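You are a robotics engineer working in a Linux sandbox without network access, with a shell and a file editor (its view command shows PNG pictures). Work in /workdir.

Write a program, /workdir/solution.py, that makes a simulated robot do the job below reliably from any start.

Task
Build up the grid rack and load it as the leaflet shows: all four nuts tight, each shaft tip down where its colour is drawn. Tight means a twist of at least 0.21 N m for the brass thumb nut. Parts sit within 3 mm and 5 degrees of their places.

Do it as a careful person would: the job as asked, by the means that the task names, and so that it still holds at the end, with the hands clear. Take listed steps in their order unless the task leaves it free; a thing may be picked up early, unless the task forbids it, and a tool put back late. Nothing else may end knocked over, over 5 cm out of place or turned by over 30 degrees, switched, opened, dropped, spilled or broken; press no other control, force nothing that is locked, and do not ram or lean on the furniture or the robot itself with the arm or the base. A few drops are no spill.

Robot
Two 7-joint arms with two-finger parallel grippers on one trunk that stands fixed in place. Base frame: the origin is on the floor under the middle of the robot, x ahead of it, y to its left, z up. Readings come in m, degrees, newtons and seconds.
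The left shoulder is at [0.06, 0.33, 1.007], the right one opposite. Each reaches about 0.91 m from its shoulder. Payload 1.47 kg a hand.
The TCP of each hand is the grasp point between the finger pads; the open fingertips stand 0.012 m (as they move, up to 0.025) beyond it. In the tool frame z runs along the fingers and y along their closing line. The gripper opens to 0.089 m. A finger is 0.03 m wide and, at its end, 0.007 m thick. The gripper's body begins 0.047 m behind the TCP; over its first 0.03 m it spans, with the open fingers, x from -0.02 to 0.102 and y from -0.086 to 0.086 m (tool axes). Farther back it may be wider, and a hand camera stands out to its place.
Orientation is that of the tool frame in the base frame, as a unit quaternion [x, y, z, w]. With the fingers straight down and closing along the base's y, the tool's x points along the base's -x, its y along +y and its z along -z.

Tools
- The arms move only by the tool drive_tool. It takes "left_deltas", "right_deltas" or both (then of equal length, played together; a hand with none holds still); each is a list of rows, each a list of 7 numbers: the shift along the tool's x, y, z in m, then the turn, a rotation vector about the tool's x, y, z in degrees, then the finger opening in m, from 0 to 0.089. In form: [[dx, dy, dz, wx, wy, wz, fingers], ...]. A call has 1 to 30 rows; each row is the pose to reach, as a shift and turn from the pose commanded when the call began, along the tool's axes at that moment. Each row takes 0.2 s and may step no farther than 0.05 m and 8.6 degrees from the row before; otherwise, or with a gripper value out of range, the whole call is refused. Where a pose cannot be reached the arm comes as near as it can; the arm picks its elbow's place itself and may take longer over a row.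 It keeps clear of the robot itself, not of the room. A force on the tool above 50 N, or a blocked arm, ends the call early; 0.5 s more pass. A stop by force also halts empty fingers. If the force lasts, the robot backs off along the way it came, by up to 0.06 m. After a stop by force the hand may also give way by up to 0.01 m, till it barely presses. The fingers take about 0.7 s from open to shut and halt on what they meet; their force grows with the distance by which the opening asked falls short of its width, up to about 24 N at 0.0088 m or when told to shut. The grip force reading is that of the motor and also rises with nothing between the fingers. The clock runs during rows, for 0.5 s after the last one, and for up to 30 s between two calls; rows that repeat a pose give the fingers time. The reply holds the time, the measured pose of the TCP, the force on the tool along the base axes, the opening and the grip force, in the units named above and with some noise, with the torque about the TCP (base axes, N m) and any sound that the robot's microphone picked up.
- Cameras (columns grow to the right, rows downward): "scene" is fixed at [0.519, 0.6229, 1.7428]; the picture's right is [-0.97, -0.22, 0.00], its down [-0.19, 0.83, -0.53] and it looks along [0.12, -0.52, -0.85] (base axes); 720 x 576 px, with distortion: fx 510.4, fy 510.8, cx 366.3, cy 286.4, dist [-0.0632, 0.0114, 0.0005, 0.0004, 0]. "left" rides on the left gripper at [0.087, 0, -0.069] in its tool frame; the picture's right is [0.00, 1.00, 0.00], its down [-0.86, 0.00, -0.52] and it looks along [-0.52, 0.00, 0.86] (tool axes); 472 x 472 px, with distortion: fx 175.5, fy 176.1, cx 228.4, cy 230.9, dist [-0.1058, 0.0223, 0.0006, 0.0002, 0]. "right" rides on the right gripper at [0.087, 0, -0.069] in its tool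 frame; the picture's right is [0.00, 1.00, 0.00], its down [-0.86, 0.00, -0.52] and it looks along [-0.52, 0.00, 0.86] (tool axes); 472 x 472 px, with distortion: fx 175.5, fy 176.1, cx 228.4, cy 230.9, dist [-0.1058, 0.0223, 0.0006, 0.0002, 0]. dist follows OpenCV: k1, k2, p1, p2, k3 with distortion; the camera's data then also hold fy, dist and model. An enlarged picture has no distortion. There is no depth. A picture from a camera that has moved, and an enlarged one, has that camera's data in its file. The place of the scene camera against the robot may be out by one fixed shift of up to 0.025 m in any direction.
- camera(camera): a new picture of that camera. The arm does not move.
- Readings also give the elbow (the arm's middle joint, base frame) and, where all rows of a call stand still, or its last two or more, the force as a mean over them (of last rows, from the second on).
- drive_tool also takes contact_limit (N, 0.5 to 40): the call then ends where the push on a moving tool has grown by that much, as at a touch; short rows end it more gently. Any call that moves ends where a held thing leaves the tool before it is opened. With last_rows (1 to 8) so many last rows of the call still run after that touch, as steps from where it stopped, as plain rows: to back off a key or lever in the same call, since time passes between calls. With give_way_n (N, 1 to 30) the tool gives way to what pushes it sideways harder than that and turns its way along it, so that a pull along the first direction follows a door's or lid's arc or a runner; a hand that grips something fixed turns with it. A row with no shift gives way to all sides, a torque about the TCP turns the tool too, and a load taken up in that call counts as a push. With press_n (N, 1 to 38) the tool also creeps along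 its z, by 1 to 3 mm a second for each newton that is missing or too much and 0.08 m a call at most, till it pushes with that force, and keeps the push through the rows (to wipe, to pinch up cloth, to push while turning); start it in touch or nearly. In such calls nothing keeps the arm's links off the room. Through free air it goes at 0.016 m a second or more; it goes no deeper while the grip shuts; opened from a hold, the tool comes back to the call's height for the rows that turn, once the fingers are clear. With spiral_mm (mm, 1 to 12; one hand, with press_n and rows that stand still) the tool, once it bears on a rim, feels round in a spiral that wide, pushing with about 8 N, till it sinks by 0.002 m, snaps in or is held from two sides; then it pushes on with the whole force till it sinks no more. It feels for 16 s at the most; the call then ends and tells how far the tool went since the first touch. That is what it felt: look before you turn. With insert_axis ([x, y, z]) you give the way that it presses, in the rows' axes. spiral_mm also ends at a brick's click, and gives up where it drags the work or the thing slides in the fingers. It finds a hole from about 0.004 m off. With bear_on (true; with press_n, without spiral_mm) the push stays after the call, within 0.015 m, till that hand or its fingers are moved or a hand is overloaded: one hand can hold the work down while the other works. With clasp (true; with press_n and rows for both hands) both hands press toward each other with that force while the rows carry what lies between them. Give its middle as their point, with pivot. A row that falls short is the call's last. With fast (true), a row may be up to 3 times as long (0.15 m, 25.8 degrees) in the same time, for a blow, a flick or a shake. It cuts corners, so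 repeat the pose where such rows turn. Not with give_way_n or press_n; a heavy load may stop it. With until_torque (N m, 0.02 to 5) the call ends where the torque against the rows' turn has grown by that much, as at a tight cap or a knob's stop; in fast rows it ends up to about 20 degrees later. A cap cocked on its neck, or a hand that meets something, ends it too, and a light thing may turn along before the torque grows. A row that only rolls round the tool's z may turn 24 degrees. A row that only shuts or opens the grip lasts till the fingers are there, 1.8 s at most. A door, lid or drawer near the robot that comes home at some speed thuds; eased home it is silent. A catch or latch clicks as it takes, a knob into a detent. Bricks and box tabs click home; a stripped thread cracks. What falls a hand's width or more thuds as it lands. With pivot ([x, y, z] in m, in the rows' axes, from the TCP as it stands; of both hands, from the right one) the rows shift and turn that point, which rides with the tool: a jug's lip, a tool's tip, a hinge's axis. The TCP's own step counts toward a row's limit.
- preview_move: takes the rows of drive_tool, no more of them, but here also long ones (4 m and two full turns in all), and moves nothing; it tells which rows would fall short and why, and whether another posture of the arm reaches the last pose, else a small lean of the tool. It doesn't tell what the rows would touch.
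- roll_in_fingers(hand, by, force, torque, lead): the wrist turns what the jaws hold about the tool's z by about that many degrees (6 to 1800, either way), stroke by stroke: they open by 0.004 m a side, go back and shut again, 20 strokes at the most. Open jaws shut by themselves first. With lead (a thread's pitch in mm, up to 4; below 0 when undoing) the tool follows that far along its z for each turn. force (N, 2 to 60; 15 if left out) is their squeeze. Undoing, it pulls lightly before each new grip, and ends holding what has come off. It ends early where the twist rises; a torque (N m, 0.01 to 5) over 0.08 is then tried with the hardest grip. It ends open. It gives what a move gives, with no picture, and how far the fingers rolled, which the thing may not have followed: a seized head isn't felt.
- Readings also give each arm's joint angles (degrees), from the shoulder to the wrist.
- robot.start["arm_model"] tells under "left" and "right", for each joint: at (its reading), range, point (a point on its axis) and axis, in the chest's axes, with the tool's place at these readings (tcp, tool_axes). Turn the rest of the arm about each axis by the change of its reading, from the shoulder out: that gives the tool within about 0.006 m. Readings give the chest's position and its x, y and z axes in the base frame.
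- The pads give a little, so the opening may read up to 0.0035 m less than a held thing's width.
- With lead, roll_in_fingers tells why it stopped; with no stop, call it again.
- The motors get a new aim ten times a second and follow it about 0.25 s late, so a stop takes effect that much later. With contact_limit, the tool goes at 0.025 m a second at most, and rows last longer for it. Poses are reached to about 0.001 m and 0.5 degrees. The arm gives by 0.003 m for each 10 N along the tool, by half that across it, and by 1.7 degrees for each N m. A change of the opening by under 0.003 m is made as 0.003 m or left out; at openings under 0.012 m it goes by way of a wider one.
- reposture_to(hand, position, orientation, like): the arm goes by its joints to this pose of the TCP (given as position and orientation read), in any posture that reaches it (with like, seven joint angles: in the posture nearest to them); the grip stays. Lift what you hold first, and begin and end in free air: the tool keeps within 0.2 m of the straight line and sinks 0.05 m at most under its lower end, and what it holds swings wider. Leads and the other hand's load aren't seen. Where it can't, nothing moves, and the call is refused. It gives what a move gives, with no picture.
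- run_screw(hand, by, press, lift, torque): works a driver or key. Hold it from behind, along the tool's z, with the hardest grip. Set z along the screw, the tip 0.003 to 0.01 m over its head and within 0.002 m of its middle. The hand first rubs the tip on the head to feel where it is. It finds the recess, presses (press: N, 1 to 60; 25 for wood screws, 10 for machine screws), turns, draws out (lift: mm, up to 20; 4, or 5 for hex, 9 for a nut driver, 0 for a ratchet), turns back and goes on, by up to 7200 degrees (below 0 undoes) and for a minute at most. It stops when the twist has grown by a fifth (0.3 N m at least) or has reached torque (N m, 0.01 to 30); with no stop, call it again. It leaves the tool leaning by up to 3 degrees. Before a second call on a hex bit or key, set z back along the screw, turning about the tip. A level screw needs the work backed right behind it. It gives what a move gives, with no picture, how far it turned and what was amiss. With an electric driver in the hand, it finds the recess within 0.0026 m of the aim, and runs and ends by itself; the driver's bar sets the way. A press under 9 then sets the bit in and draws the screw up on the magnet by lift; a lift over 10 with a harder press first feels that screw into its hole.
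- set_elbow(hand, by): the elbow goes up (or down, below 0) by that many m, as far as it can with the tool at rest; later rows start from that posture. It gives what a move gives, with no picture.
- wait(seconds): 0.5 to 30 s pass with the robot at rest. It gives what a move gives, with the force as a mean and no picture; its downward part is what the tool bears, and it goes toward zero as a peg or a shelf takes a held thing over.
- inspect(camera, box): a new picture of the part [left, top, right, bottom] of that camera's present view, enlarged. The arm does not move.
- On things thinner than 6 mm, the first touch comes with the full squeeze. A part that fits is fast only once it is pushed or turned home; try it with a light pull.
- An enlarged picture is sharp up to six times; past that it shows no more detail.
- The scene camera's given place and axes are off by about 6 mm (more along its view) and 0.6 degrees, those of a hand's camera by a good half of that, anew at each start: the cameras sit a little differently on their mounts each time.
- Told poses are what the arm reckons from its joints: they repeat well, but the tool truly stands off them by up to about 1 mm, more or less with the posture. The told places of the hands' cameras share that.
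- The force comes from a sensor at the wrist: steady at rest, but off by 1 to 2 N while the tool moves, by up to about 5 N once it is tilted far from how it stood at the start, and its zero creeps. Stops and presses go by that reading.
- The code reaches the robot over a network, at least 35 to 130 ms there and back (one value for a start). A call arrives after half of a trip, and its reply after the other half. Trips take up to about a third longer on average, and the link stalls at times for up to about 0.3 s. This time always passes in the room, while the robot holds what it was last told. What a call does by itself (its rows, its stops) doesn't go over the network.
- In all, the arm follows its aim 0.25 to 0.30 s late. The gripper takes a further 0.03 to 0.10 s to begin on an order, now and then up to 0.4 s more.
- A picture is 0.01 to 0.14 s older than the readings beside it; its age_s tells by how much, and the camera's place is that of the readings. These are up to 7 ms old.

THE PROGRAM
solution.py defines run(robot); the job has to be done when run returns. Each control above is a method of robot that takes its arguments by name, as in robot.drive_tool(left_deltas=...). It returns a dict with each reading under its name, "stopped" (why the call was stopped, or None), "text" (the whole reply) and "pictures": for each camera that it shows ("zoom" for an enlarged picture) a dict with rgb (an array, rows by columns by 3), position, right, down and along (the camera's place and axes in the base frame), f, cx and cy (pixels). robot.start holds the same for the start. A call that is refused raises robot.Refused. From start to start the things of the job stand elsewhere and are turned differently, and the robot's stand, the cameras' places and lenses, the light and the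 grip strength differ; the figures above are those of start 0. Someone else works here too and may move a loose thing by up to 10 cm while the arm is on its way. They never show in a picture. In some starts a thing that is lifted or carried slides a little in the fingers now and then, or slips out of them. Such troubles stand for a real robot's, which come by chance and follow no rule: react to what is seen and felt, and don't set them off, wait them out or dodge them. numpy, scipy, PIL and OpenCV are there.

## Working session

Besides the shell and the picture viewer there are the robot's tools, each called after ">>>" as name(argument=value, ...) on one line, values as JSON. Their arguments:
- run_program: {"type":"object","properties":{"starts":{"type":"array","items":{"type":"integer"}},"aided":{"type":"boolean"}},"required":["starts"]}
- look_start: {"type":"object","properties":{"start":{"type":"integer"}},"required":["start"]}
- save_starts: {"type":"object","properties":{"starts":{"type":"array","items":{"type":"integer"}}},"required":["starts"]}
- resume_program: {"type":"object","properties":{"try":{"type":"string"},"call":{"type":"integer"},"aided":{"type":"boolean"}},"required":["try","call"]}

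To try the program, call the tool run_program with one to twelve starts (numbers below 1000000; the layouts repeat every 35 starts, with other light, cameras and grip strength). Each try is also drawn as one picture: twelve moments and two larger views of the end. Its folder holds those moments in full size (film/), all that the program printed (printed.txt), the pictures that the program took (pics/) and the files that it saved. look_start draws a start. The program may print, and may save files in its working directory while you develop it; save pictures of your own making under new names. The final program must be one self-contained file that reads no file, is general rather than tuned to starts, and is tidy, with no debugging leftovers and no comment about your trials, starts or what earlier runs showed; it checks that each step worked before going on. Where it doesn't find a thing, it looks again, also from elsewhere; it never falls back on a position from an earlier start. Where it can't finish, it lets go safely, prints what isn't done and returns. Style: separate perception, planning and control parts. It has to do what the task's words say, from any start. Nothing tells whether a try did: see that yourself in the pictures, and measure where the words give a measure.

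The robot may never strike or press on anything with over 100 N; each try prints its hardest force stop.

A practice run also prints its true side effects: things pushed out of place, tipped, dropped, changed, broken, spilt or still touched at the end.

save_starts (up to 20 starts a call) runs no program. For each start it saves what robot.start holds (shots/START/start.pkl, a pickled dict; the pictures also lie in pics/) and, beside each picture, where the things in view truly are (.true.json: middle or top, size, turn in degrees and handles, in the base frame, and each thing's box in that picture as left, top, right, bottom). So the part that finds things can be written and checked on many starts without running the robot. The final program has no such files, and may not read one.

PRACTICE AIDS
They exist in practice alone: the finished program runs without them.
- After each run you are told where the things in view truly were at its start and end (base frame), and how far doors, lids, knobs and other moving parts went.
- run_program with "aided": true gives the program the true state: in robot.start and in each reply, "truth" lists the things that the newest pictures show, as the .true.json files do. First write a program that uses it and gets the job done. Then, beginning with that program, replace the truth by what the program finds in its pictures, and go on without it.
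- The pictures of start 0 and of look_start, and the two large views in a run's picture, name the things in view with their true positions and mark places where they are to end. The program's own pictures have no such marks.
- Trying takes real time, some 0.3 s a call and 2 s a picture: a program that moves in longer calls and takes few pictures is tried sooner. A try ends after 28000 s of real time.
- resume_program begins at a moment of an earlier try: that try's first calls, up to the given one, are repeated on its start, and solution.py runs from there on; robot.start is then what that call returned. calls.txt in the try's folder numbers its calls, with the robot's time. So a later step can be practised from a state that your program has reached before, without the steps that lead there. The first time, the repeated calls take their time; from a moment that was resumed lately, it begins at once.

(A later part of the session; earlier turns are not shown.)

```bash
cd /workdir && cat src/d_control.py
```

```text
# ---------------------------------------------------------------------------
# Control
# ---------------------------------------------------------------------------
class Dropped(Failure):
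    """The held thing has left the fingers."""


class Link:
    """The robot together with its newest readings."""

    def __init__(self, robot):
        self.robot = robot
        self.readings = dict(robot.start)

    def call(self, control, **arguments):
        try:
            reply = getattr(self.robot, control)(**arguments)
        except self.robot.Refused as refusal:
            raise Failure(f"{control} was refused: {refusal}") from refusal
        self.readings.update(reply)
        return reply


class Hand:
    """One arm with its gripper."""

    def __init__(self, link, side):
        self.link, self.side = link, side
        self.model = ArmModel(link.robot.start, side)
        self.grip = FULL_OPENING
        self.load = np.zeros((0, 4))

    def reading(self, name):
        return np.array(self.link.readings[f"{self.side}_{name}"], float)

    @property
    def pose(self):
        return Pose(self.reading("position"), Rotation.from_quat(self.reading("orientation")).as_matrix())

    @property
    def joints(self):
        return self.reading("joint angles")

    @property
    def opening(self):
        return float(self.reading("opening"))

    def spheres(self, opening=None):
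        opening = self.opening if opening is None else opening
        return np.vstack([finger_spheres(opening), hand_spheres(opening), self.load])

    def rest(self, seconds=0.5):
        """Stands still and gives the mean force on the tool."""
        self.link.call("wait", seconds=seconds)
        return self.reading("mean force")

    def drive(self, steps, start=None, **options):
        """Plays (pose, opening) steps, 30 a call. Gives the reason of an early end, or None.

        Steps count from the measured pose, which takes out the arm's miss. A hand that
        holds something fixed gives the pose it was last sent to as start instead."""
        for first in range(0, len(steps), 30):
            origin = inverse(self.pose if start is None else steps[first - 1][0] if first else start)
            rows = []
            for pose, opening in steps[first:first + 30]:
                local = compose(origin, pose)
                turn = Rotation.from_matrix(local.R).as_rotvec(degrees=True)
                rows.append([*map(float, local.p), *map(float, turn), float(opening)])
            reply = self.link.call("drive_tool", **{f"{self.side}_deltas": rows}, **options)
            self.grip = rows[-1][-1]
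            if reply["stopped"] and "left the tool" in reply["stopped"]:
                self.load = np.zeros((0, 4))
                raise Dropped("the held part left the fingers")
            if reply["stopped"]:
                return reply["stopped"]
        return None

    def move(self, *poses, step=0.035, angle=7.0, opening=None, **options):
        """Goes through the poses in straight lines."""
        opening = self.grip if opening is None else opening
        way = along([self.pose, *poses], step, angle)
        return self.drive([(pose, opening) for pose in way], **options)

    def settle(self, pose, within=0.0004, tries=3):
        """Goes to a pose and takes out what is left of the miss."""
        for _ in range(tries):
            if np.linalg.norm(self.pose.p - pose.p) < within and angle_between(self.pose.R, pose.R) < 0.3:
                break
            self.move(pose, step=0.02)

    def fingers(self, opening):
        self.drive([(self.pose, opening)])

    def lower(self, distance, limit=5.0, step=0.002, start=None):
        """Goes straight down till it touches; gives the distance that was left."""
        goal = shifted(start or self.pose, -UP * distance)
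        self.move(goal, step=step, contact_limit=limit)
        return max(0.0, self.pose.p[2] - goal.p[2])

    def take(self, width):
        """Shuts the fingers, which have to meet a part of this width."""
        self.fingers(0.0)
        if not width - 0.005 < self.opening < width + 0.003:
            raise Failure("the fingers missed the part")

    def release(self, opening):
        self.fingers(opening)
        self.load = np.zeros((0, 4))

    def feel_in(self, above, shifts, depth, slack, limit):
        """Lowers the load from a pose, with one shift after another, till it goes in; gives that pose."""
        for shift in shifts:
            start = shifted(above, shift)
            self.settle(start, within=0.0006, tries=2)
            if self.lower(depth, limit, start=start) < slack:
                return start
            self.move(start, step=0.005)
        raise Failure("the part did not go in")

    def glide(self, *poses, **options):
        """A move through free air, which has to arrive."""
        stopped = self.move(*poses, **options)
        if stopped or np.linalg.norm(self.pose.p - poses[-1].p) > 0.006:
            raise Failure(f"the {self.side} hand did not get where it was sent ({stopped or 'out of reach'})")

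    def reposture(self, pose, joints, boxes):
        """Swings the arm by its joints into a posture; False if that way is not free."""
        swing = np.linspace(self.joints, joints, 20)
        if clearance(*self.model.all_spheres(swing, self.spheres()), boxes).min() < 0.02:
            return False
        try:
            self.link.call("reposture_to", hand=self.side, position=pose.p.tolist(),
                           orientation=Rotation.from_matrix(pose.R).as_quat().tolist(), like=joints.tolist())
        except Failure:
            return False
        return True

    def travel(self, way, bench, opening=None):
        """Goes round all obstacles to the first pose of a way, in a posture that suits the whole way."""
        model, boxes = self.model, bench.boxes()
        spheres = self.spheres(max(self.opening, opening or 0.0))
        route = clear_route(model, self.pose, way[0], spheres, boxes, bench.table)
        strain = model.strain(self.joints[None], route + way[1:], boxes)[0]
        if strain > 6 and not len(self.load):
            gate = lifted(model, way[0], bench.table + 0.34)
            joints, eased = model.best_posture([gate, *way], boxes, self.joints)
            if eased < strain - 3:
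                self.glide(lifted(model, self.pose, gate.p[2]), opening=opening)
                if not self.reposture(gate, joints, boxes):
                    self.move(gate)
                    self.reposture(gate, joints, boxes)
                route = clear_route(model, self.pose, way[0], spheres, boxes, bench.table)
        pace = {"step": 0.025, "angle": 5.0} if len(self.load) else {}
        self.glide(*route[1:], opening=opening, **pace)


class Eye:
    """A camera, on a hand or fixed in the room."""

    def __init__(self, link, name, hands):
        self.link, self.name, self.hands = link, name, hands
        self.mount = np.zeros(6)
        self.first = link.robot.start["pictures"][name]
        self.place = compose(inverse(self.carrier()), View(self.first, self.mount, None).told)

    def carrier(self):
        return self.hands[self.name].pose if self.name in self.hands else upright([0, 0, 0], 0)

    def blockers(self):
        """Spheres of both arms, but for those of this camera's own housing."""
        parts = [hand.model.link_spheres(hand.joints[None]) for hand in self.hands.values()]
        spheres = [np.column_stack([centres[0], radii]) for centres, radii in parts]
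        for hand in self.hands.values():
            own = np.vstack([finger_spheres(hand.opening), hand_spheres(hand.opening)])
            spheres.append(np.column_stack([placed(hand.pose, own), own[:, 3]]))
        spheres = np.vstack(spheres)
        lens = compose(self.carrier(), self.place).p
        return spheres[np.linalg.norm(spheres[:, :3] - lens, axis=1) > spheres[:, 3] + 0.005]

    def view(self):
        picture = self.link.call("camera", camera=self.name)["pictures"][self.name]
        return View(picture, self.mount, self.blockers())

    def zoom(self, centre, radius):
        """An enlarged picture of a ball of this radius."""
        whole = View(self.first, self.mount, None)
        whole.pose = nudged(compose(self.carrier(), self.place), self.mount)
        outline = ring(radius, count=12)[:, :3] @ whole.pose.R.T + centre
        pixels = np.clip(whole.project(outline), 0, whole.size)
        side = np.clip(np.ptp(pixels, axis=0).max(), whole.size.min() / 8, whole.size.min())
        corner = np.clip((pixels.min(0) + pixels.max(0) - side) / 2, 0, whole.size - side)
        box = [int(value) for value in (*corner, *(corner + side))]
        picture = self.link.call("inspect", camera=self.name, box=box)["pictures"]["zoom"]
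        return View(picture, self.mount, self.blockers())
```

```bash
cd /workdir && cat src/e_job.py
```

```text
# ---------------------------------------------------------------------------
# The job
# ---------------------------------------------------------------------------
WORK_AREA = np.array([0.72, 0.0, 0.78])
CALIBRATION_VIEWS = [(0, 31, 10), (45, 60, 25), (60, 30, 15), (0, 15, 5), (-60, 30, 15), (-45, 60, 25)]
HANDOVER = np.array([0.62, -0.08, 1.12])
SPACER_TILT = 51.6
SPACER_GRIP_DEPTH = 0.014
SHAFT_BALANCE = 0.073
HEAD_GRIP_DEPTH = 0.008
HEAD_TILT = 50.0
HEAD_OPENING = 0.058


class Cell:
    """The robot at its bench: looking round, and keeping track of the things."""

    def __init__(self, robot):
        self.link = Link(robot)
        self.hands = {side: Hand(self.link, side) for side in SIDES}
        self.models = [hand.model for hand in self.hands.values()]
        self.eyes = {name: Eye(self.link, name, self.hands) for name in (*SIDES, "scene")}
        self.bench = Bench(upright(WORK_AREA, 0.0))
        self.bench.things["unseen"] = [slab(self.bench.rack, (0.3, 0.7), -TABLE_DEPTH, 0.17)]
        self.racks = {}
        self.colours = None
        self.spacers, self.nuts, self.shafts, self.plate = [], [], [], None

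    def park(self, side):
        hand, aside = self.hands[side], 1 if side == "left" else -1
        rest = tool_at(hand.model.shoulder + [0.32, aside * 0.14, 0.11], aside * 20, 15)
        if np.linalg.norm(hand.pose.p - rest.p) > 0.02:
            hand.travel([rest], self.bench)

    def use(self, side):
        """The hand of one side, with the other out of its way and the rack as this arm measures it."""
        self.park(SIDES[1 - SIDES.index(side)])
        self.bench.rack = self.racks.get(side, self.bench.rack)
        return self.hands[side]

    def look(self, side, target, radius, swing=0.0, tilt=20.0, slant=10.0, distance=0.4):
        hand = self.use(side)
        pose = viewpoint(target, hand.model.bearing(target) + swing, tilt, distance, slant)
        hand.travel([lifted(hand.model, pose, 0.0)], self.bench, FULL_OPENING)
        return self.eyes[side].zoom(target, radius)

    def side_of(self, point):
        return "left" if point[1] > self.bench.rack.p[1] - 0.03 else "right"

    def survey(self):
        self.spot_rack()
        for side in reversed(SIDES):
            self.calibrate(side)
            self.scan(side)
            if self.colours is None:
                self.read_leaflet(side)
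        if self.colours is None:
            raise Failure("the leaflet could not be read")
        del self.bench.things["unseen"]

    def spot_rack(self):
        """Finds the rack roughly: with the scene camera, past the parked arms, then with the hands' cameras."""
        def views():
            yield self.eyes["scene"].view()
            for side in SIDES:
                self.park(side)
            yield self.eyes["scene"].view()
            for side in SIDES:
                yield self.look(side, WORK_AREA, 0.4, distance=0.45)

        for view in views():
            rack = find_rack(view, WORK_AREA, (0.25, 0.45), 0.12, np.arange(-44, 45, 4))
            if rack is not None:
                self.bench.rack = rack
                self.bench.things["unseen"] = [slab(rack, (0.25, 0.55), -TABLE_DEPTH, 0.13)]
                return
        raise Failure("the rack was not found")

    def calibrate(self, side):
        """Measures the rack, and how the hand's camera sits, from all round."""
        rack, views = None, []
        for swing, tilt, slant in CALIBRATION_VIEWS:
            views.append(self.look(side, self.bench.rack.p, 0.17, swing, tilt, slant, 0.35))
            rack = rack or find_rack(views[-1], self.bench.rack.p, (0.05, 0.05), 0.04,
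                                     heading(self.bench.rack.R[:, 0]) + np.arange(-8, 9, 4))
            self.bench.rack = rack or self.bench.rack
        mount, rack, quality = calibrate(views, self.bench.rack)
        if quality < 0.4:
            raise Failure(f"the {side} camera did not make out the rack")
        self.eyes[side].mount, self.racks[side], self.bench.rack = mount, rack, rack

    def read_leaflet(self, side):
        """Reads the colours from the leaflet's view from above, and notes where its board stands."""
        eye = self.eyes[side]
        self.look(side, at(self.bench.rack, 0.25, -0.1), 0.2, tilt=55, slant=40, distance=0.45)
        for y, x in itertools.product((-0.15, -0.35, 0.05, 0.25, 0.45), (0.25, 0.12)):
            view = eye.zoom(at(self.bench.rack, x, y, 0.02), 0.17)
            found = find_map(view)
            if found:
                view = eye.zoom(view.at_height(found[1], self.bench.table + MAP_HEIGHT).mean(0), 0.07)
                again = find_map(view)
                if again and again[0] == found[0]:
                    self.colours = again[0]
                    board = leaflet_frame(view, again[1], self.bench.table)
                    self.bench.things["leaflet"] = [slab(board, LEAFLET_HALF, -0.01, 0.004)]
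                    return

    def scan(self, side, shift=(0.0, 0.0)):
        """Looks over the rack and over one side of it for the loose parts."""
        aside = 1 if side == "left" else -1
        for y in (0.0, 0.32 * aside):
            middle = at(self.bench.rack, shift[0] - 0.02, shift[1] + y, -0.03)
            view = self.look(side, middle, 0.27)
            table = self.bench.table
            self.nuts = apart(find_nuts(view, table) + self.nuts, NUT_RADIUS)
            if y and side == "left":
                tops = np.append(middle[:2], table + SPACER_STAND_HEIGHT + SPACER_LENGTH)
                self.spacers = apart(find_spacers(view, tops, (0.27, 0.27)) + self.spacers, SPACER_RADIUS)
                self.plate = self.plate or find_plate(view, middle, (0.15, 0.15), [table + PLATE_STAND_HEIGHT + PLATE_THICKNESS])
            if y and side == "right":
                self.shafts = find_shafts(view, self.bench.rack.p[2])
        self.note()

    def note(self, but=None):
        """Enters the loose parts as obstacles, but for the one that is to be taken."""
        things, table = self.bench.things, self.bench.table

        def posts(tops, radius):
            return [post(np.append(top.p[:2], table), radius, top.p[2] - table) for top in tops if top is not but]

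        things["nuts"] = posts(self.nuts, NUT_RADIUS)
        things["spacers"] = posts(self.spacers, SPACER_RADIUS)
        things["plate"] = [slab(self.plate, PLATE_HALF, table - self.plate.p[2], 0.0)] if self.plate else []
        things["shafts"] = [slab(shaft.pose, (0.023, 0.023), -SHAFT_LENGTH, 0.0) for shaft in self.shafts if shaft is not but]
        things.setdefault("pegs", posts([shifted(top, -UP * 0.07) for top in self.spacers], 0.008) or None)
        if things["pegs"] is None:
            del things["pegs"]

    def stud_top(self, side, corner):
        """A stud's top as the hand's camera sees it from where it is."""
        guess = self.bench.stud(corner)
        top = locate(self.eyes[side].zoom(guess, 0.015), STUD_OUTLINE, guess, 0.004)
        return guess if top is None else top


class Job(Cell):
    """The leaflet's steps."""

    def fit_spacer(self, corner):
        hand, eye, bench = self.use("left"), self.eyes["left"], self.bench
        if not self.spacers:
            self.scan("left")
        if not self.spacers:
            raise Failure("no spacer was found")
        spacer = min(self.spacers, key=lambda top: top.p[1])
        stud = bench.stud(corner)
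        yaw = hand.model.bearing(stud)
        inside = np.array([0, 0, -SPACER_GRIP_DEPTH])
        grip = tool_at(spacer.p + inside, hand.model.bearing(spacer.p) / 2, SPACER_TILT)
        over = tool_at(stud + inside + UP * (SPACER_LENGTH + 0.005), yaw, SPACER_TILT)
        beside = shifted(over, UP * 0.015 - level(yaw) * 0.04)
        hand.travel([shifted(grip, UP * 0.05), grip, shifted(grip, UP * 0.16), beside, over,
                     shifted(over, -UP * 0.13)], bench, 0.045)
        top = locate(eye.zoom(spacer.p, 0.03), SPACER_OUTLINE, spacer.p, 0.01, 0.003)
        self.spacers = [other for other in self.spacers if other is not spacer]
        self.note()
        if top is None:
            raise Failure("the spacer was not where it had been")
        grip = Pose(top + inside, grip.R)
        hand.settle(shifted(grip, UP * 0.045), within=0.001, tries=1)
        if hand.lower(0.045, step=0.005, start=shifted(grip, UP * 0.045)) > 0.003:
            raise Failure("something is in the way of the spacer")
        hand.take(2 * SPACER_RADIUS)
        held = compose(inverse(hand.pose), upright(top, 0.0))
        hand.load = rod(held, SPACER_RADIUS, SPACER_LENGTH)
        hand.glide(shifted(grip, UP * 0.05), step=0.008)
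        hand.travel([beside], bench)
        stud = self.stud_top("left", corner)
        held = self.held_spacer(held)
        over = standing(over, held, stud + UP * (SPACER_LENGTH + 0.005))
        over = hand.feel_in(over, search_pattern(yaw, 0.002, 1, 0.013), 0.014, 0.004, 4.0)
        seat = shifted(over, -UP * (STUD_HEIGHT + 0.004))
        for limit in (7.0, 12.0, 16.0):
            hand.move(seat, step=0.005, contact_limit=limit)
            if hand.pose.p[2] < seat.p[2] + 0.01:
                break
        hand.release(0.045)
        hand.glide(shifted(hand.pose, UP * 0.06))
        seated = bench.stud(corner, SPACER_LENGTH)
        top = locate(eye.zoom(seated, 0.025), SPACER_OUTLINE[:36], seated, 0.004)
        if top is None:
            raise Failure("the spacer is not on its stud")
        bench.things.setdefault("built", []).append(post(bench.stud(corner, 0), SPACER_RADIUS, SPACER_LENGTH))

    def held_spacer(self, held):
        """Where the spacer sits in the hand: its top, and its lean from the far end of its bore."""
        tool = self.hands["left"].pose
        guess = compose(tool, held)
        view = self.eyes["left"].zoom(guess.p, 0.02)
        top = locate(view, SPACER_OUTLINE, guess.p, 0.008, 0.008)
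        if top is None:
            raise Failure("the spacer is not seen in the hand")
        end = locate(view, BORE_OUTLINE, top - guess.R[:, 2] * SPACER_LENGTH, 0.008)
        axis = guess.R[:, 2]
        return compose(inverse(tool), Pose(top, Rotation.align_vectors([axis], [UP])[0].as_matrix()))

    def fit_plate(self):
        hand, eye, bench = self.use("left"), self.eyes["left"], self.bench
        if self.plate is None:
            self.scan("left")
        if self.plate is None:
            raise Failure("the grid plate was not found")
        plate = find_plate(self.look("left", self.plate.p, 0.2, distance=0.3), self.plate.p, (0.12, 0.12), [self.plate.p[2]])
        self.plate = None
        if plate is None:
            raise Failure("the grid plate was not where it had been")
        plate = upright(plate.p, wrapped(heading(plate.R[:, 0]), 180))
        depth = min(0.024, plate.p[2] - bench.table - 0.002)
        lean, pitch = plate_lean(hand.model, bench.rack, depth)
        hold = plate_hold(lean, depth)
        aim = Pose(at(bench.rack, 0, 0, STUD_HEIGHT + 0.008 + pitch * 0.0013), bench.rack.R @ rotation([0, 1, 0], -pitch))
        beside = shifted(aim, at(bench.rack, -0.02, 0.05, 0.022) - bench.rack.p)
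        grip = compose(plate, hold)
        hand.travel([withdrawn(grip, 0.05, 0), grip, shifted(grip, UP * 0.17), compose(beside, hold), compose(aim, hold)],
                    bench, PLATE_OPENING)
        plate, quality = fit([eye.view()], sharp(PLATE_OUTLINE), plate, (0.008, 0.008, 0, 0, 0, 3), 0.005)
        if quality < 0.3:
            raise Failure("the grid plate has been moved")
        grip = compose(plate, hold)
        hand.settle(withdrawn(grip, 0.035, 0), within=0.001, tries=1)
        hand.move(grip, step=0.004, contact_limit=5.0)
        if np.linalg.norm(hand.pose.p - grip.p) > 0.005:
            raise Failure("the fingers did not get into the grid plate's holes")
        hand.take(PLATE_WIDTH)
        self.note()
        held = compose(inverse(hand.pose), plate)
        hand.load = sheet(held)
        hand.glide(shifted(grip, UP * 0.04), step=0.01)
        held = self.held_plate(held)
        hand.travel([compose(beside, inverse(held))], bench)
        seen = [self.stud_top("left", corner) - bench.stud(corner) for corner in CORNERS if corner[1] < 0]
        aim = shifted(aim, np.mean(seen, axis=0))
        held = self.held_plate(held)
        hand.glide(compose(aim, inverse(held)), step=0.015)
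        held = self.held_plate(held)
        over = hand.feel_in(compose(aim, inverse(held)), search_pattern(0.0, 0.0015, 2, 0.0), 0.013 + pitch * 0.0026, 0.003, 4.0)
        seat = Pose(np.append(compose(over, held).p[:2], bench.rack.p[2] + DECK_HEIGHT - 0.002), bench.rack.R)
        hand.move(compose(seat, inverse(held)), step=0.002, angle=1.0, contact_limit=8.0)
        hand.release(PLATE_OPENING)
        hand.glide(lifted(hand.model, withdrawn(hand.pose, 0.05, 0), 0.0), step=0.015)
        bench.things["built"].append(slab(bench.rack, PLATE_HALF, SPACER_LENGTH, DECK_HEIGHT))
        deck = shifted(bench.rack, UP * DECK_HEIGHT)
        view = self.look("left", deck.p, 0.17, tilt=31, slant=5, distance=0.27)
        found, quality = fit([view], sharp(PLATE_OUTLINE), deck, (0.01, 0.01, 0.025, 8, 8, 4), 0.006)
        if quality < 0.35 or np.linalg.norm(found.p - deck.p) > 0.005 or angle_between(found.R, deck.R) > 2.5:
            raise Failure("the grid plate does not lie on the spacers")
        self.deck = upright(np.append(found.p[:2], deck.p[2]), heading(found.R[:, 0]))

    def held_plate(self, held):
        """Where the grid plate sits in the hand."""
        tool, view = self.hands["left"].pose, self.eyes["left"].view()
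        plate, quality = fit([view], sharp(PLATE_OUTLINE), compose(tool, held), (0.012, 0.012, 0.012, 12, 12, 8), 0.008)
        if quality < 0.3:
            raise Failure("the grid plate is not seen in the hand")
        return compose(inverse(tool), plate)

    def take_nut(self, nut, later=lambda grip: []):
        """Picks a nut up; gives the hand and the nut's place in it. later gives the poses that are to follow."""
        self.note(but=nut)
        grips = sorted((grip for model in self.models for grip in nut_grips(model, nut.p, self.bench)[:6]
                        if grip.space > LEAST_SPACE), key=lambda grip: -grip.merit)
        for grip in grips:
            hand = self.hands[grip.side]
            way = [grip.approach, grip.pose, grip.approach, lifted(hand.model, grip.approach, self.bench.table + 0.2), *later(grip)]
            if hand.model.best_posture(way, self.bench.boxes(), hand.joints)[1] < np.inf:
                break
        else:
            raise Failure("there is no room to take a nut")
        self.use(grip.side).travel(way, self.bench, NUT_OPENING)
        seen = self.nut_near(grip.side, nut)
        self.nuts = [other for other in self.nuts if other is not nut]
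        shift = seen.p - nut.p
        hand.settle(shifted(grip.approach, shift), within=0.001, tries=1)
        hand.move(shifted(grip.pose, shift), step=0.004, contact_limit=4.0)
        try:
            if np.linalg.norm(hand.pose.p - grip.pose.p - shift) > 0.004:
                raise Failure("the fingers did not get down beside the nut")
            hand.take(2 * NUT_RADIUS)
        except Failure:
            hand.move(shifted(grip.approach, shift), step=0.01, opening=NUT_OPENING)
            raise
        held = compose(inverse(hand.pose), seen)
        hand.load = rod(held, NUT_RADIUS, NUT_HEIGHT)
        hand.glide(shifted(grip.pose, shift + UP * 0.004), shifted(grip.approach, shift), step=0.012)
        return hand, held

    def nut_near(self, side, nut):
        """A close look at a nut, which has to lie where it was seen before."""
        seen = [top for top in find_nuts(self.eyes[side].zoom(nut.p, 0.035), self.bench.table)
                if np.linalg.norm(top.p - nut.p) < 0.007]
        if not seen:
            others = [other for other in self.nuts if other is not nut]
            self.nuts = apart(find_nuts(self.eyes[side].view(), self.bench.table) + others, NUT_RADIUS)
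            raise Failure("the nut was not where it had been")
        return seen[0]

    def drag_nut(self, nut):
        """Hooks a fingertip into a nut's bore and draws it to where there is more room."""
        self.note(but=nut)
        drags = nut_drags(self.models, nut.p, self.bench)
        if not drags:
            raise Failure("there is no room to move a nut")
        drag = drags[0]
        hand = self.use(drag.side)
        hand.travel([shifted(drag.pose, UP * 0.03), drag.pose, shifted(drag.pose, drag.shift)], self.bench, 0.03)
        seen = self.nut_near(drag.side, nut)
        hand.fingers(0.0)
        over = shifted(drag.pose, seen.p - nut.p + UP * 0.012)
        hand.glide(over, step=0.01)
        hand.settle(over)
        hand.lower(0.016, 3.0, 0.001, start=over)
        hand.move(shifted(hand.pose, drag.shift), step=0.003, contact_limit=12.0)
        hand.move(shifted(hand.pose, UP * 0.03), step=0.01)
        self.nuts = [other for other in self.nuts if other is not nut]
        view = self.look(drag.side, nut.p + drag.shift, 0.12, slant=15, distance=0.33)
        self.nuts = apart(find_nuts(view, self.bench.table) + self.nuts, NUT_RADIUS)

    def free_nuts(self):
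        """Brings the nuts that the finished rack would shut in to where they can be taken."""
        bench = self.bench
        for _ in range(12):
            shut_in = None
            for nut in self.nuts:
                self.note(but=nut)
                built = copy.copy(bench)
                built.things = {**bench.things, "plate": [], "spacers": [], "built": [slab(bench.rack, PLATE_HALF, 0, DECK_HEIGHT)]}
                if nut_space(self.models, nut.p, built) < 0.004 and nut.p[0] > bench.rack.p[0]:
                    shut_in = nut
                    break
            if shut_in is None:
                break
            if nut_space(self.models, shut_in.p, bench) < 0.004:
                self.drag_nut(shut_in)
                continue
            spots = np.array([at(bench.rack, -0.145, y, NUT_HEIGHT - TABLE_DEPTH) for y in np.linspace(-0.14, 0.14, 15)])
            spot = spots[np.argmax(clearance(spots[:, None], np.zeros(1), bench.boxes(["table", "rack", "studs"])))]
            hand, held = self.take_nut(shut_in)
            down = standing(turned(hand.pose, spot, UP, hand.model.bearing(spot) - heading(hand.pose.R[:, 0])), held, spot)
            hand.travel([shifted(down, UP * 0.03), down], bench)
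            hand.lower(0.031, 3.0)
            hand.release(NUT_OPENING)
            hand.glide(shifted(down, UP * 0.05))
            self.nuts.append(upright(spot, 0.0))
        self.note()

    def start_nut(self, corners):
        """Sets a nut on one of these studs; gives its corner."""
        bench = self.bench
        for side in SIDES:
            if not self.nuts:
                self.scan(side)
        if not self.nuts:
            raise Failure("no nut was found")
        spaces = []
        for nut in self.nuts:
            self.note(but=nut)
            spaces.append(nut_space(self.models, nut.p, bench))
        nut = self.nuts[np.argmax(spaces)]
        if max(spaces) < LEAST_SPACE:
            self.drag_nut(nut)
            raise Failure("the nut had to be moved first")

        def corner_for(side):
            return max(corners, key=lambda corner: corner[1] * (1 if side == "left" else -1) + corner[0] / 10)

        def over_stud(side, tool, held):
            stud = bench.stud(corner_for(side))
            tool = turned(tool, stud, UP, self.hands[side].model.bearing(stud) - heading(tool.R[:, 0]))
            return standing(tool, held, stud + UP * (NUT_HEIGHT + 0.004))

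        def later(grip):
            over = over_stud(grip.side, grip.pose, compose(inverse(grip.pose), nut))
            return [shifted(over, UP * 0.015), shifted(over, -UP * 0.012)]

        hand, held = self.take_nut(nut, later)
        corner, eye = corner_for(hand.side), self.eyes[hand.side]
        over = over_stud(hand.side, hand.pose, held)
        yaw = heading(over.R[:, 0])
        hand.travel([shifted(over, UP * 0.02 - level(yaw) * 0.03), over], bench)
        stud = self.stud_top(hand.side, corner)
        guess = compose(hand.pose, held)
        top = locate(eye.zoom(guess.p, 0.025), NUT_OUTLINE, guess.p, 0.008, 0.004)
        if top is None:
            raise Failure("the nut is not seen in the hand")
        held = compose(inverse(hand.pose), Pose(top, guess.R))
        over = standing(over, held, stud + UP * (NUT_HEIGHT + 0.004))
        hand.feel_in(over, search_pattern(yaw, 0.0012, 2, 0.0), 0.012, 0.004, 3.0)
        hand.release(NUT_OPENING)
        hand.glide(shifted(hand.pose, UP * 0.03), step=0.015)
        if self.nut_height(hand.side, corner) is None:
            raise Failure("the nut is not on its stud")
        bench.things["built"].append(post(bench.stud(corner, DECK_HEIGHT), NUT_RADIUS, NUT_HEIGHT))
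        return corner

    def nut_height(self, side, corner):
        """How high the nut on a stud stands over the grid plate; None if there is none."""
        guess = self.bench.stud(corner, DECK_HEIGHT + NUT_HEIGHT + 0.004)
        view = self.eyes[side].zoom(guess, 0.025)
        top = locate(view, NUT_OUTLINE[:36], guess, 0.004, 0.012)
        if top is None or view.share_of("brass", placed(upright(top, 0.0), ring(0.0095))) < 0.5:
            return None
        return top[2] - guess[2] + 0.004

    def tighten(self, corner):
        side = "left" if corner[1] > 0 else "right"
        hand, bench = self.use(side), self.bench
        axes = turning_axes(hand.model, bench.stud(corner), bench)
        if axes is None:
            raise Failure("a nut is out of reach")
        yaw, tilt, half = axes
        foot = bench.stud(corner, DECK_HEIGHT + NUT_PAD_HEIGHT)

        def pose(swing):
            return tool_at(foot, yaw + swing, tilt, nut_pads(tilt))

        hand.travel([shifted(pose(0), UP * 0.03), *(pose(swing) for swing in np.linspace(-half, half, 7))], bench, NUT_OPENING)
        foot = np.append(self.stud_top(side, corner)[:2], foot[2])
        hand.settle(shifted(pose(0), UP * 0.03), within=0.001, tries=1)
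        if hand.lower(0.03, 4.0, 0.004, start=shifted(pose(0), UP * 0.03)) > 0.002:
            raise Failure("the fingers did not get down beside the nut")
        swings = np.linspace(half, -half, int(np.ceil(2 * half / 8.0)) + 1)
        now, hits, total = 0.0, 0, 0.0
        while hits < 3:
            if total > 9 * 360:
                raise Failure("the nut does not get tight")
            hand.drive([(pose(swing), NUT_OPENING) for swing in np.linspace(now, half, int((half - now) / 7.5) + 2)[1:]]
                       + [(pose(half), 0.0)] * 2)
            twist = float(np.clip(0.0095 * hand.reading("grasp_force"), 0.22, 0.3))
            stopped = hand.drive([(pose(swing), 0.0) for swing in swings[1:]], start=pose(half), until_torque=twist)
            now = wrapped(heading(hand.pose.R[:, 0]) - yaw)
            total += half - now
            hits = hits + 1 if stopped and (not hits or half - now < 45) else 0
            hand.fingers(NUT_OPENING)
        hand.glide(*(pose(swing) for swing in np.linspace(now, 0, 4)), shifted(pose(0), UP * 0.03))
        height = self.nut_height(side, corner)
        if height is None or height > 0.004:
            raise Failure("the nut is not down on the grid plate")

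    def load_shaft(self, cell, colour):
        bench, left, right = self.bench, self.hands["left"], self.hands["right"]
        taker = tool_at(HANDOVER - UP * HEAD_GRIP_DEPTH, -40, HEAD_TILT)
        giver = tool_at(HANDOVER - UP * SHAFT_BALANCE, 85, 90)
        if not any(shaft.colour == colour for shaft in self.shafts):
            self.scan("right")
        stock = [shaft for shaft in self.shafts if shaft.colour == colour]
        if not stock:
            raise Failure(f"no {colour} shaft was found")
        shaft = max(stock, key=lambda shaft: shaft.pose.p[1])
        seat = at(self.deck, *cell, HEAD_LENGTH)
        seated = tool_at(seat - UP * HEAD_GRIP_DEPTH, left.model.bearing(seat), HEAD_TILT)
        over = shifted(seated, UP * (SHAFT_LENGTH - HEAD_LENGTH + 0.012))
        left.travel([withdrawn(taker, 0.13, 0.0), shifted(taker, UP * 0.04), taker, over, seated], bench, HEAD_OPENING)

        def grip_on(pose):
            for tilt in range(0, 31, 3):
                grip = tool_at(at(pose, 0, 0, -SHAFT_BALANCE), heading(pose.R[:, 2]), tilt)
                if right.model.spare_reach(shifted(grip, UP * 0.1)) > 0.015:
                    break
            return withdrawn(grip, -0.002, 0), turned(giver, giver.p, giver.R[:, 1], tilt)

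        bench.rack = self.racks["right"]
        grip, given = grip_on(shaft.pose)
        right.travel([shifted(grip, UP * 0.07), grip, shifted(grip, UP * 0.12), given, withdrawn(given, 0.15, 0)], bench, 0.048)
        head = at(shaft.pose, 0, 0, -0.03)
        seen = [other for other in find_shafts(self.eyes["right"].zoom(head, 0.08), shaft.pose.p[2])
                if other.colour == colour and np.linalg.norm(at(other.pose, 0, 0, -0.03) - head) < 0.02]
        self.shafts = [other for other in self.shafts if other is not shaft]
        self.note()
        if not seen:
            raise Failure("the shaft was not where it had been")
        grip, given = grip_on(seen[0].pose)
        right.glide(shifted(grip, UP * 0.05))
        if right.lower(0.05, step=0.005, start=shifted(grip, UP * 0.05)) > 0.004:
            raise Failure("the fingers did not get down beside the shaft")
        right.take(2 * BODY_RADIUS)
        held = compose(inverse(right.pose), seen[0].pose)
        right.load = rod(held, HEAD_RADIUS, SHAFT_LENGTH)
        right.glide(shifted(grip, UP * 0.1), step=0.015)
        right.travel([standing(given, held, HANDOVER)], bench)

        bench.rack = self.racks["left"]
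        left.glide(shifted(taker, UP * 0.04))
        cap = self.cap_near(HANDOVER, colour, 0.02)
        left.glide(Pose(cap + UP * 0.025, taker.R))
        left.move(Pose(cap - UP * HEAD_GRIP_DEPTH, taker.R), step=0.005, contact_limit=5.0)
        cap = self.cap_near(cap, colour, 0.008)
        left.settle(Pose(cap - UP * HEAD_GRIP_DEPTH, taker.R), within=0.001, tries=1)
        left.take(2 * HEAD_RADIUS)
        right.release(0.06)
        held = compose(inverse(left.pose), upright(cap, 0.0))
        left.load = rod(held, HEAD_RADIUS, SHAFT_LENGTH)
        right.glide(withdrawn(right.pose, 0.15, 0))

        left.travel([over], bench)
        cap = self.cap_near(compose(left.pose, held).p, colour, 0.008)
        held = Pose(compose(inverse(left.pose), upright(cap, 0.0)).p, held.R)
        yaw = heading(over.R[:, 0])
        over = standing(over, held, seat + UP * (SHAFT_LENGTH - HEAD_LENGTH + 0.012))
        entry = left.feel_in(over, search_pattern(yaw, 0.012, 0, 0.03), 0.027, 0.005, 4.0)
        sway = level(yaw) * (CELL_RADIUS - SHAFT_TIP[2])
        middle = shifted(over, -UP * 0.027)
        left.move(shifted(middle, sway), shifted(middle, -sway), middle, step=0.008)
        left.settle(middle, within=0.0006, tries=1)
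        seated = standing(over, held, seat)
        left.move(shifted(seated, UP * 0.032), step=0.005, contact_limit=5.0)
        left.feel_in(shifted(seated, UP * 0.032), search_pattern(yaw, 0.002, 1, 0.0), 0.033, 0.004, 5.0)
        left.release(HEAD_OPENING)
        left.glide(shifted(left.pose, UP * 0.045), step=0.015)
        bench.things["built"].append(post(seat - UP * HEAD_LENGTH, HEAD_RADIUS, HEAD_LENGTH))
        cap = self.cap_near(seat, colour, 0.008)
        if np.linalg.norm(cap - seat) > 0.004:
            raise Failure("the shaft is not seated")

    def cap_near(self, guess, colour, within):
        """The middle of an upright shaft's cap, seen by the left hand's camera."""
        cap = locate(self.eyes["left"].zoom(guess, HEAD_RADIUS + within + 0.005).only(colour), CAP_OUTLINE, guess, within, within)
        if cap is None:
            raise Failure("the shaft's cap is not seen")
        return cap

    def attempt(self, step, *arguments):
        for left in range(3, -1, -1):
            try:
                return step(*arguments)
            except Failure:
                if not left or any(len(hand.load) for hand in self.hands.values()):
                    raise

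    def work(self):
        self.survey()
        self.attempt(self.free_nuts)
        for corner in CORNERS:
            self.attempt(self.fit_spacer, corner)
        self.attempt(self.fit_plate)
        for side in SIDES:
            if len(self.nuts) < len(CORNERS):
                self.scan(side)
        bare = list(CORNERS)
        while bare:
            corner = self.attempt(self.start_nut, bare)
            bare.remove(corner)
            self.attempt(self.tighten, corner)
        self.note()
        for k in (2, 1, 0, 5, 4, 3):
            self.attempt(self.load_shaft, CELLS[k], self.colours[k])
        for side in SIDES:
            self.park(side)


def run(robot):
    try:
        Job(robot).work()
    except Failure as failure:
        print(f"Not done: {failure}")
```

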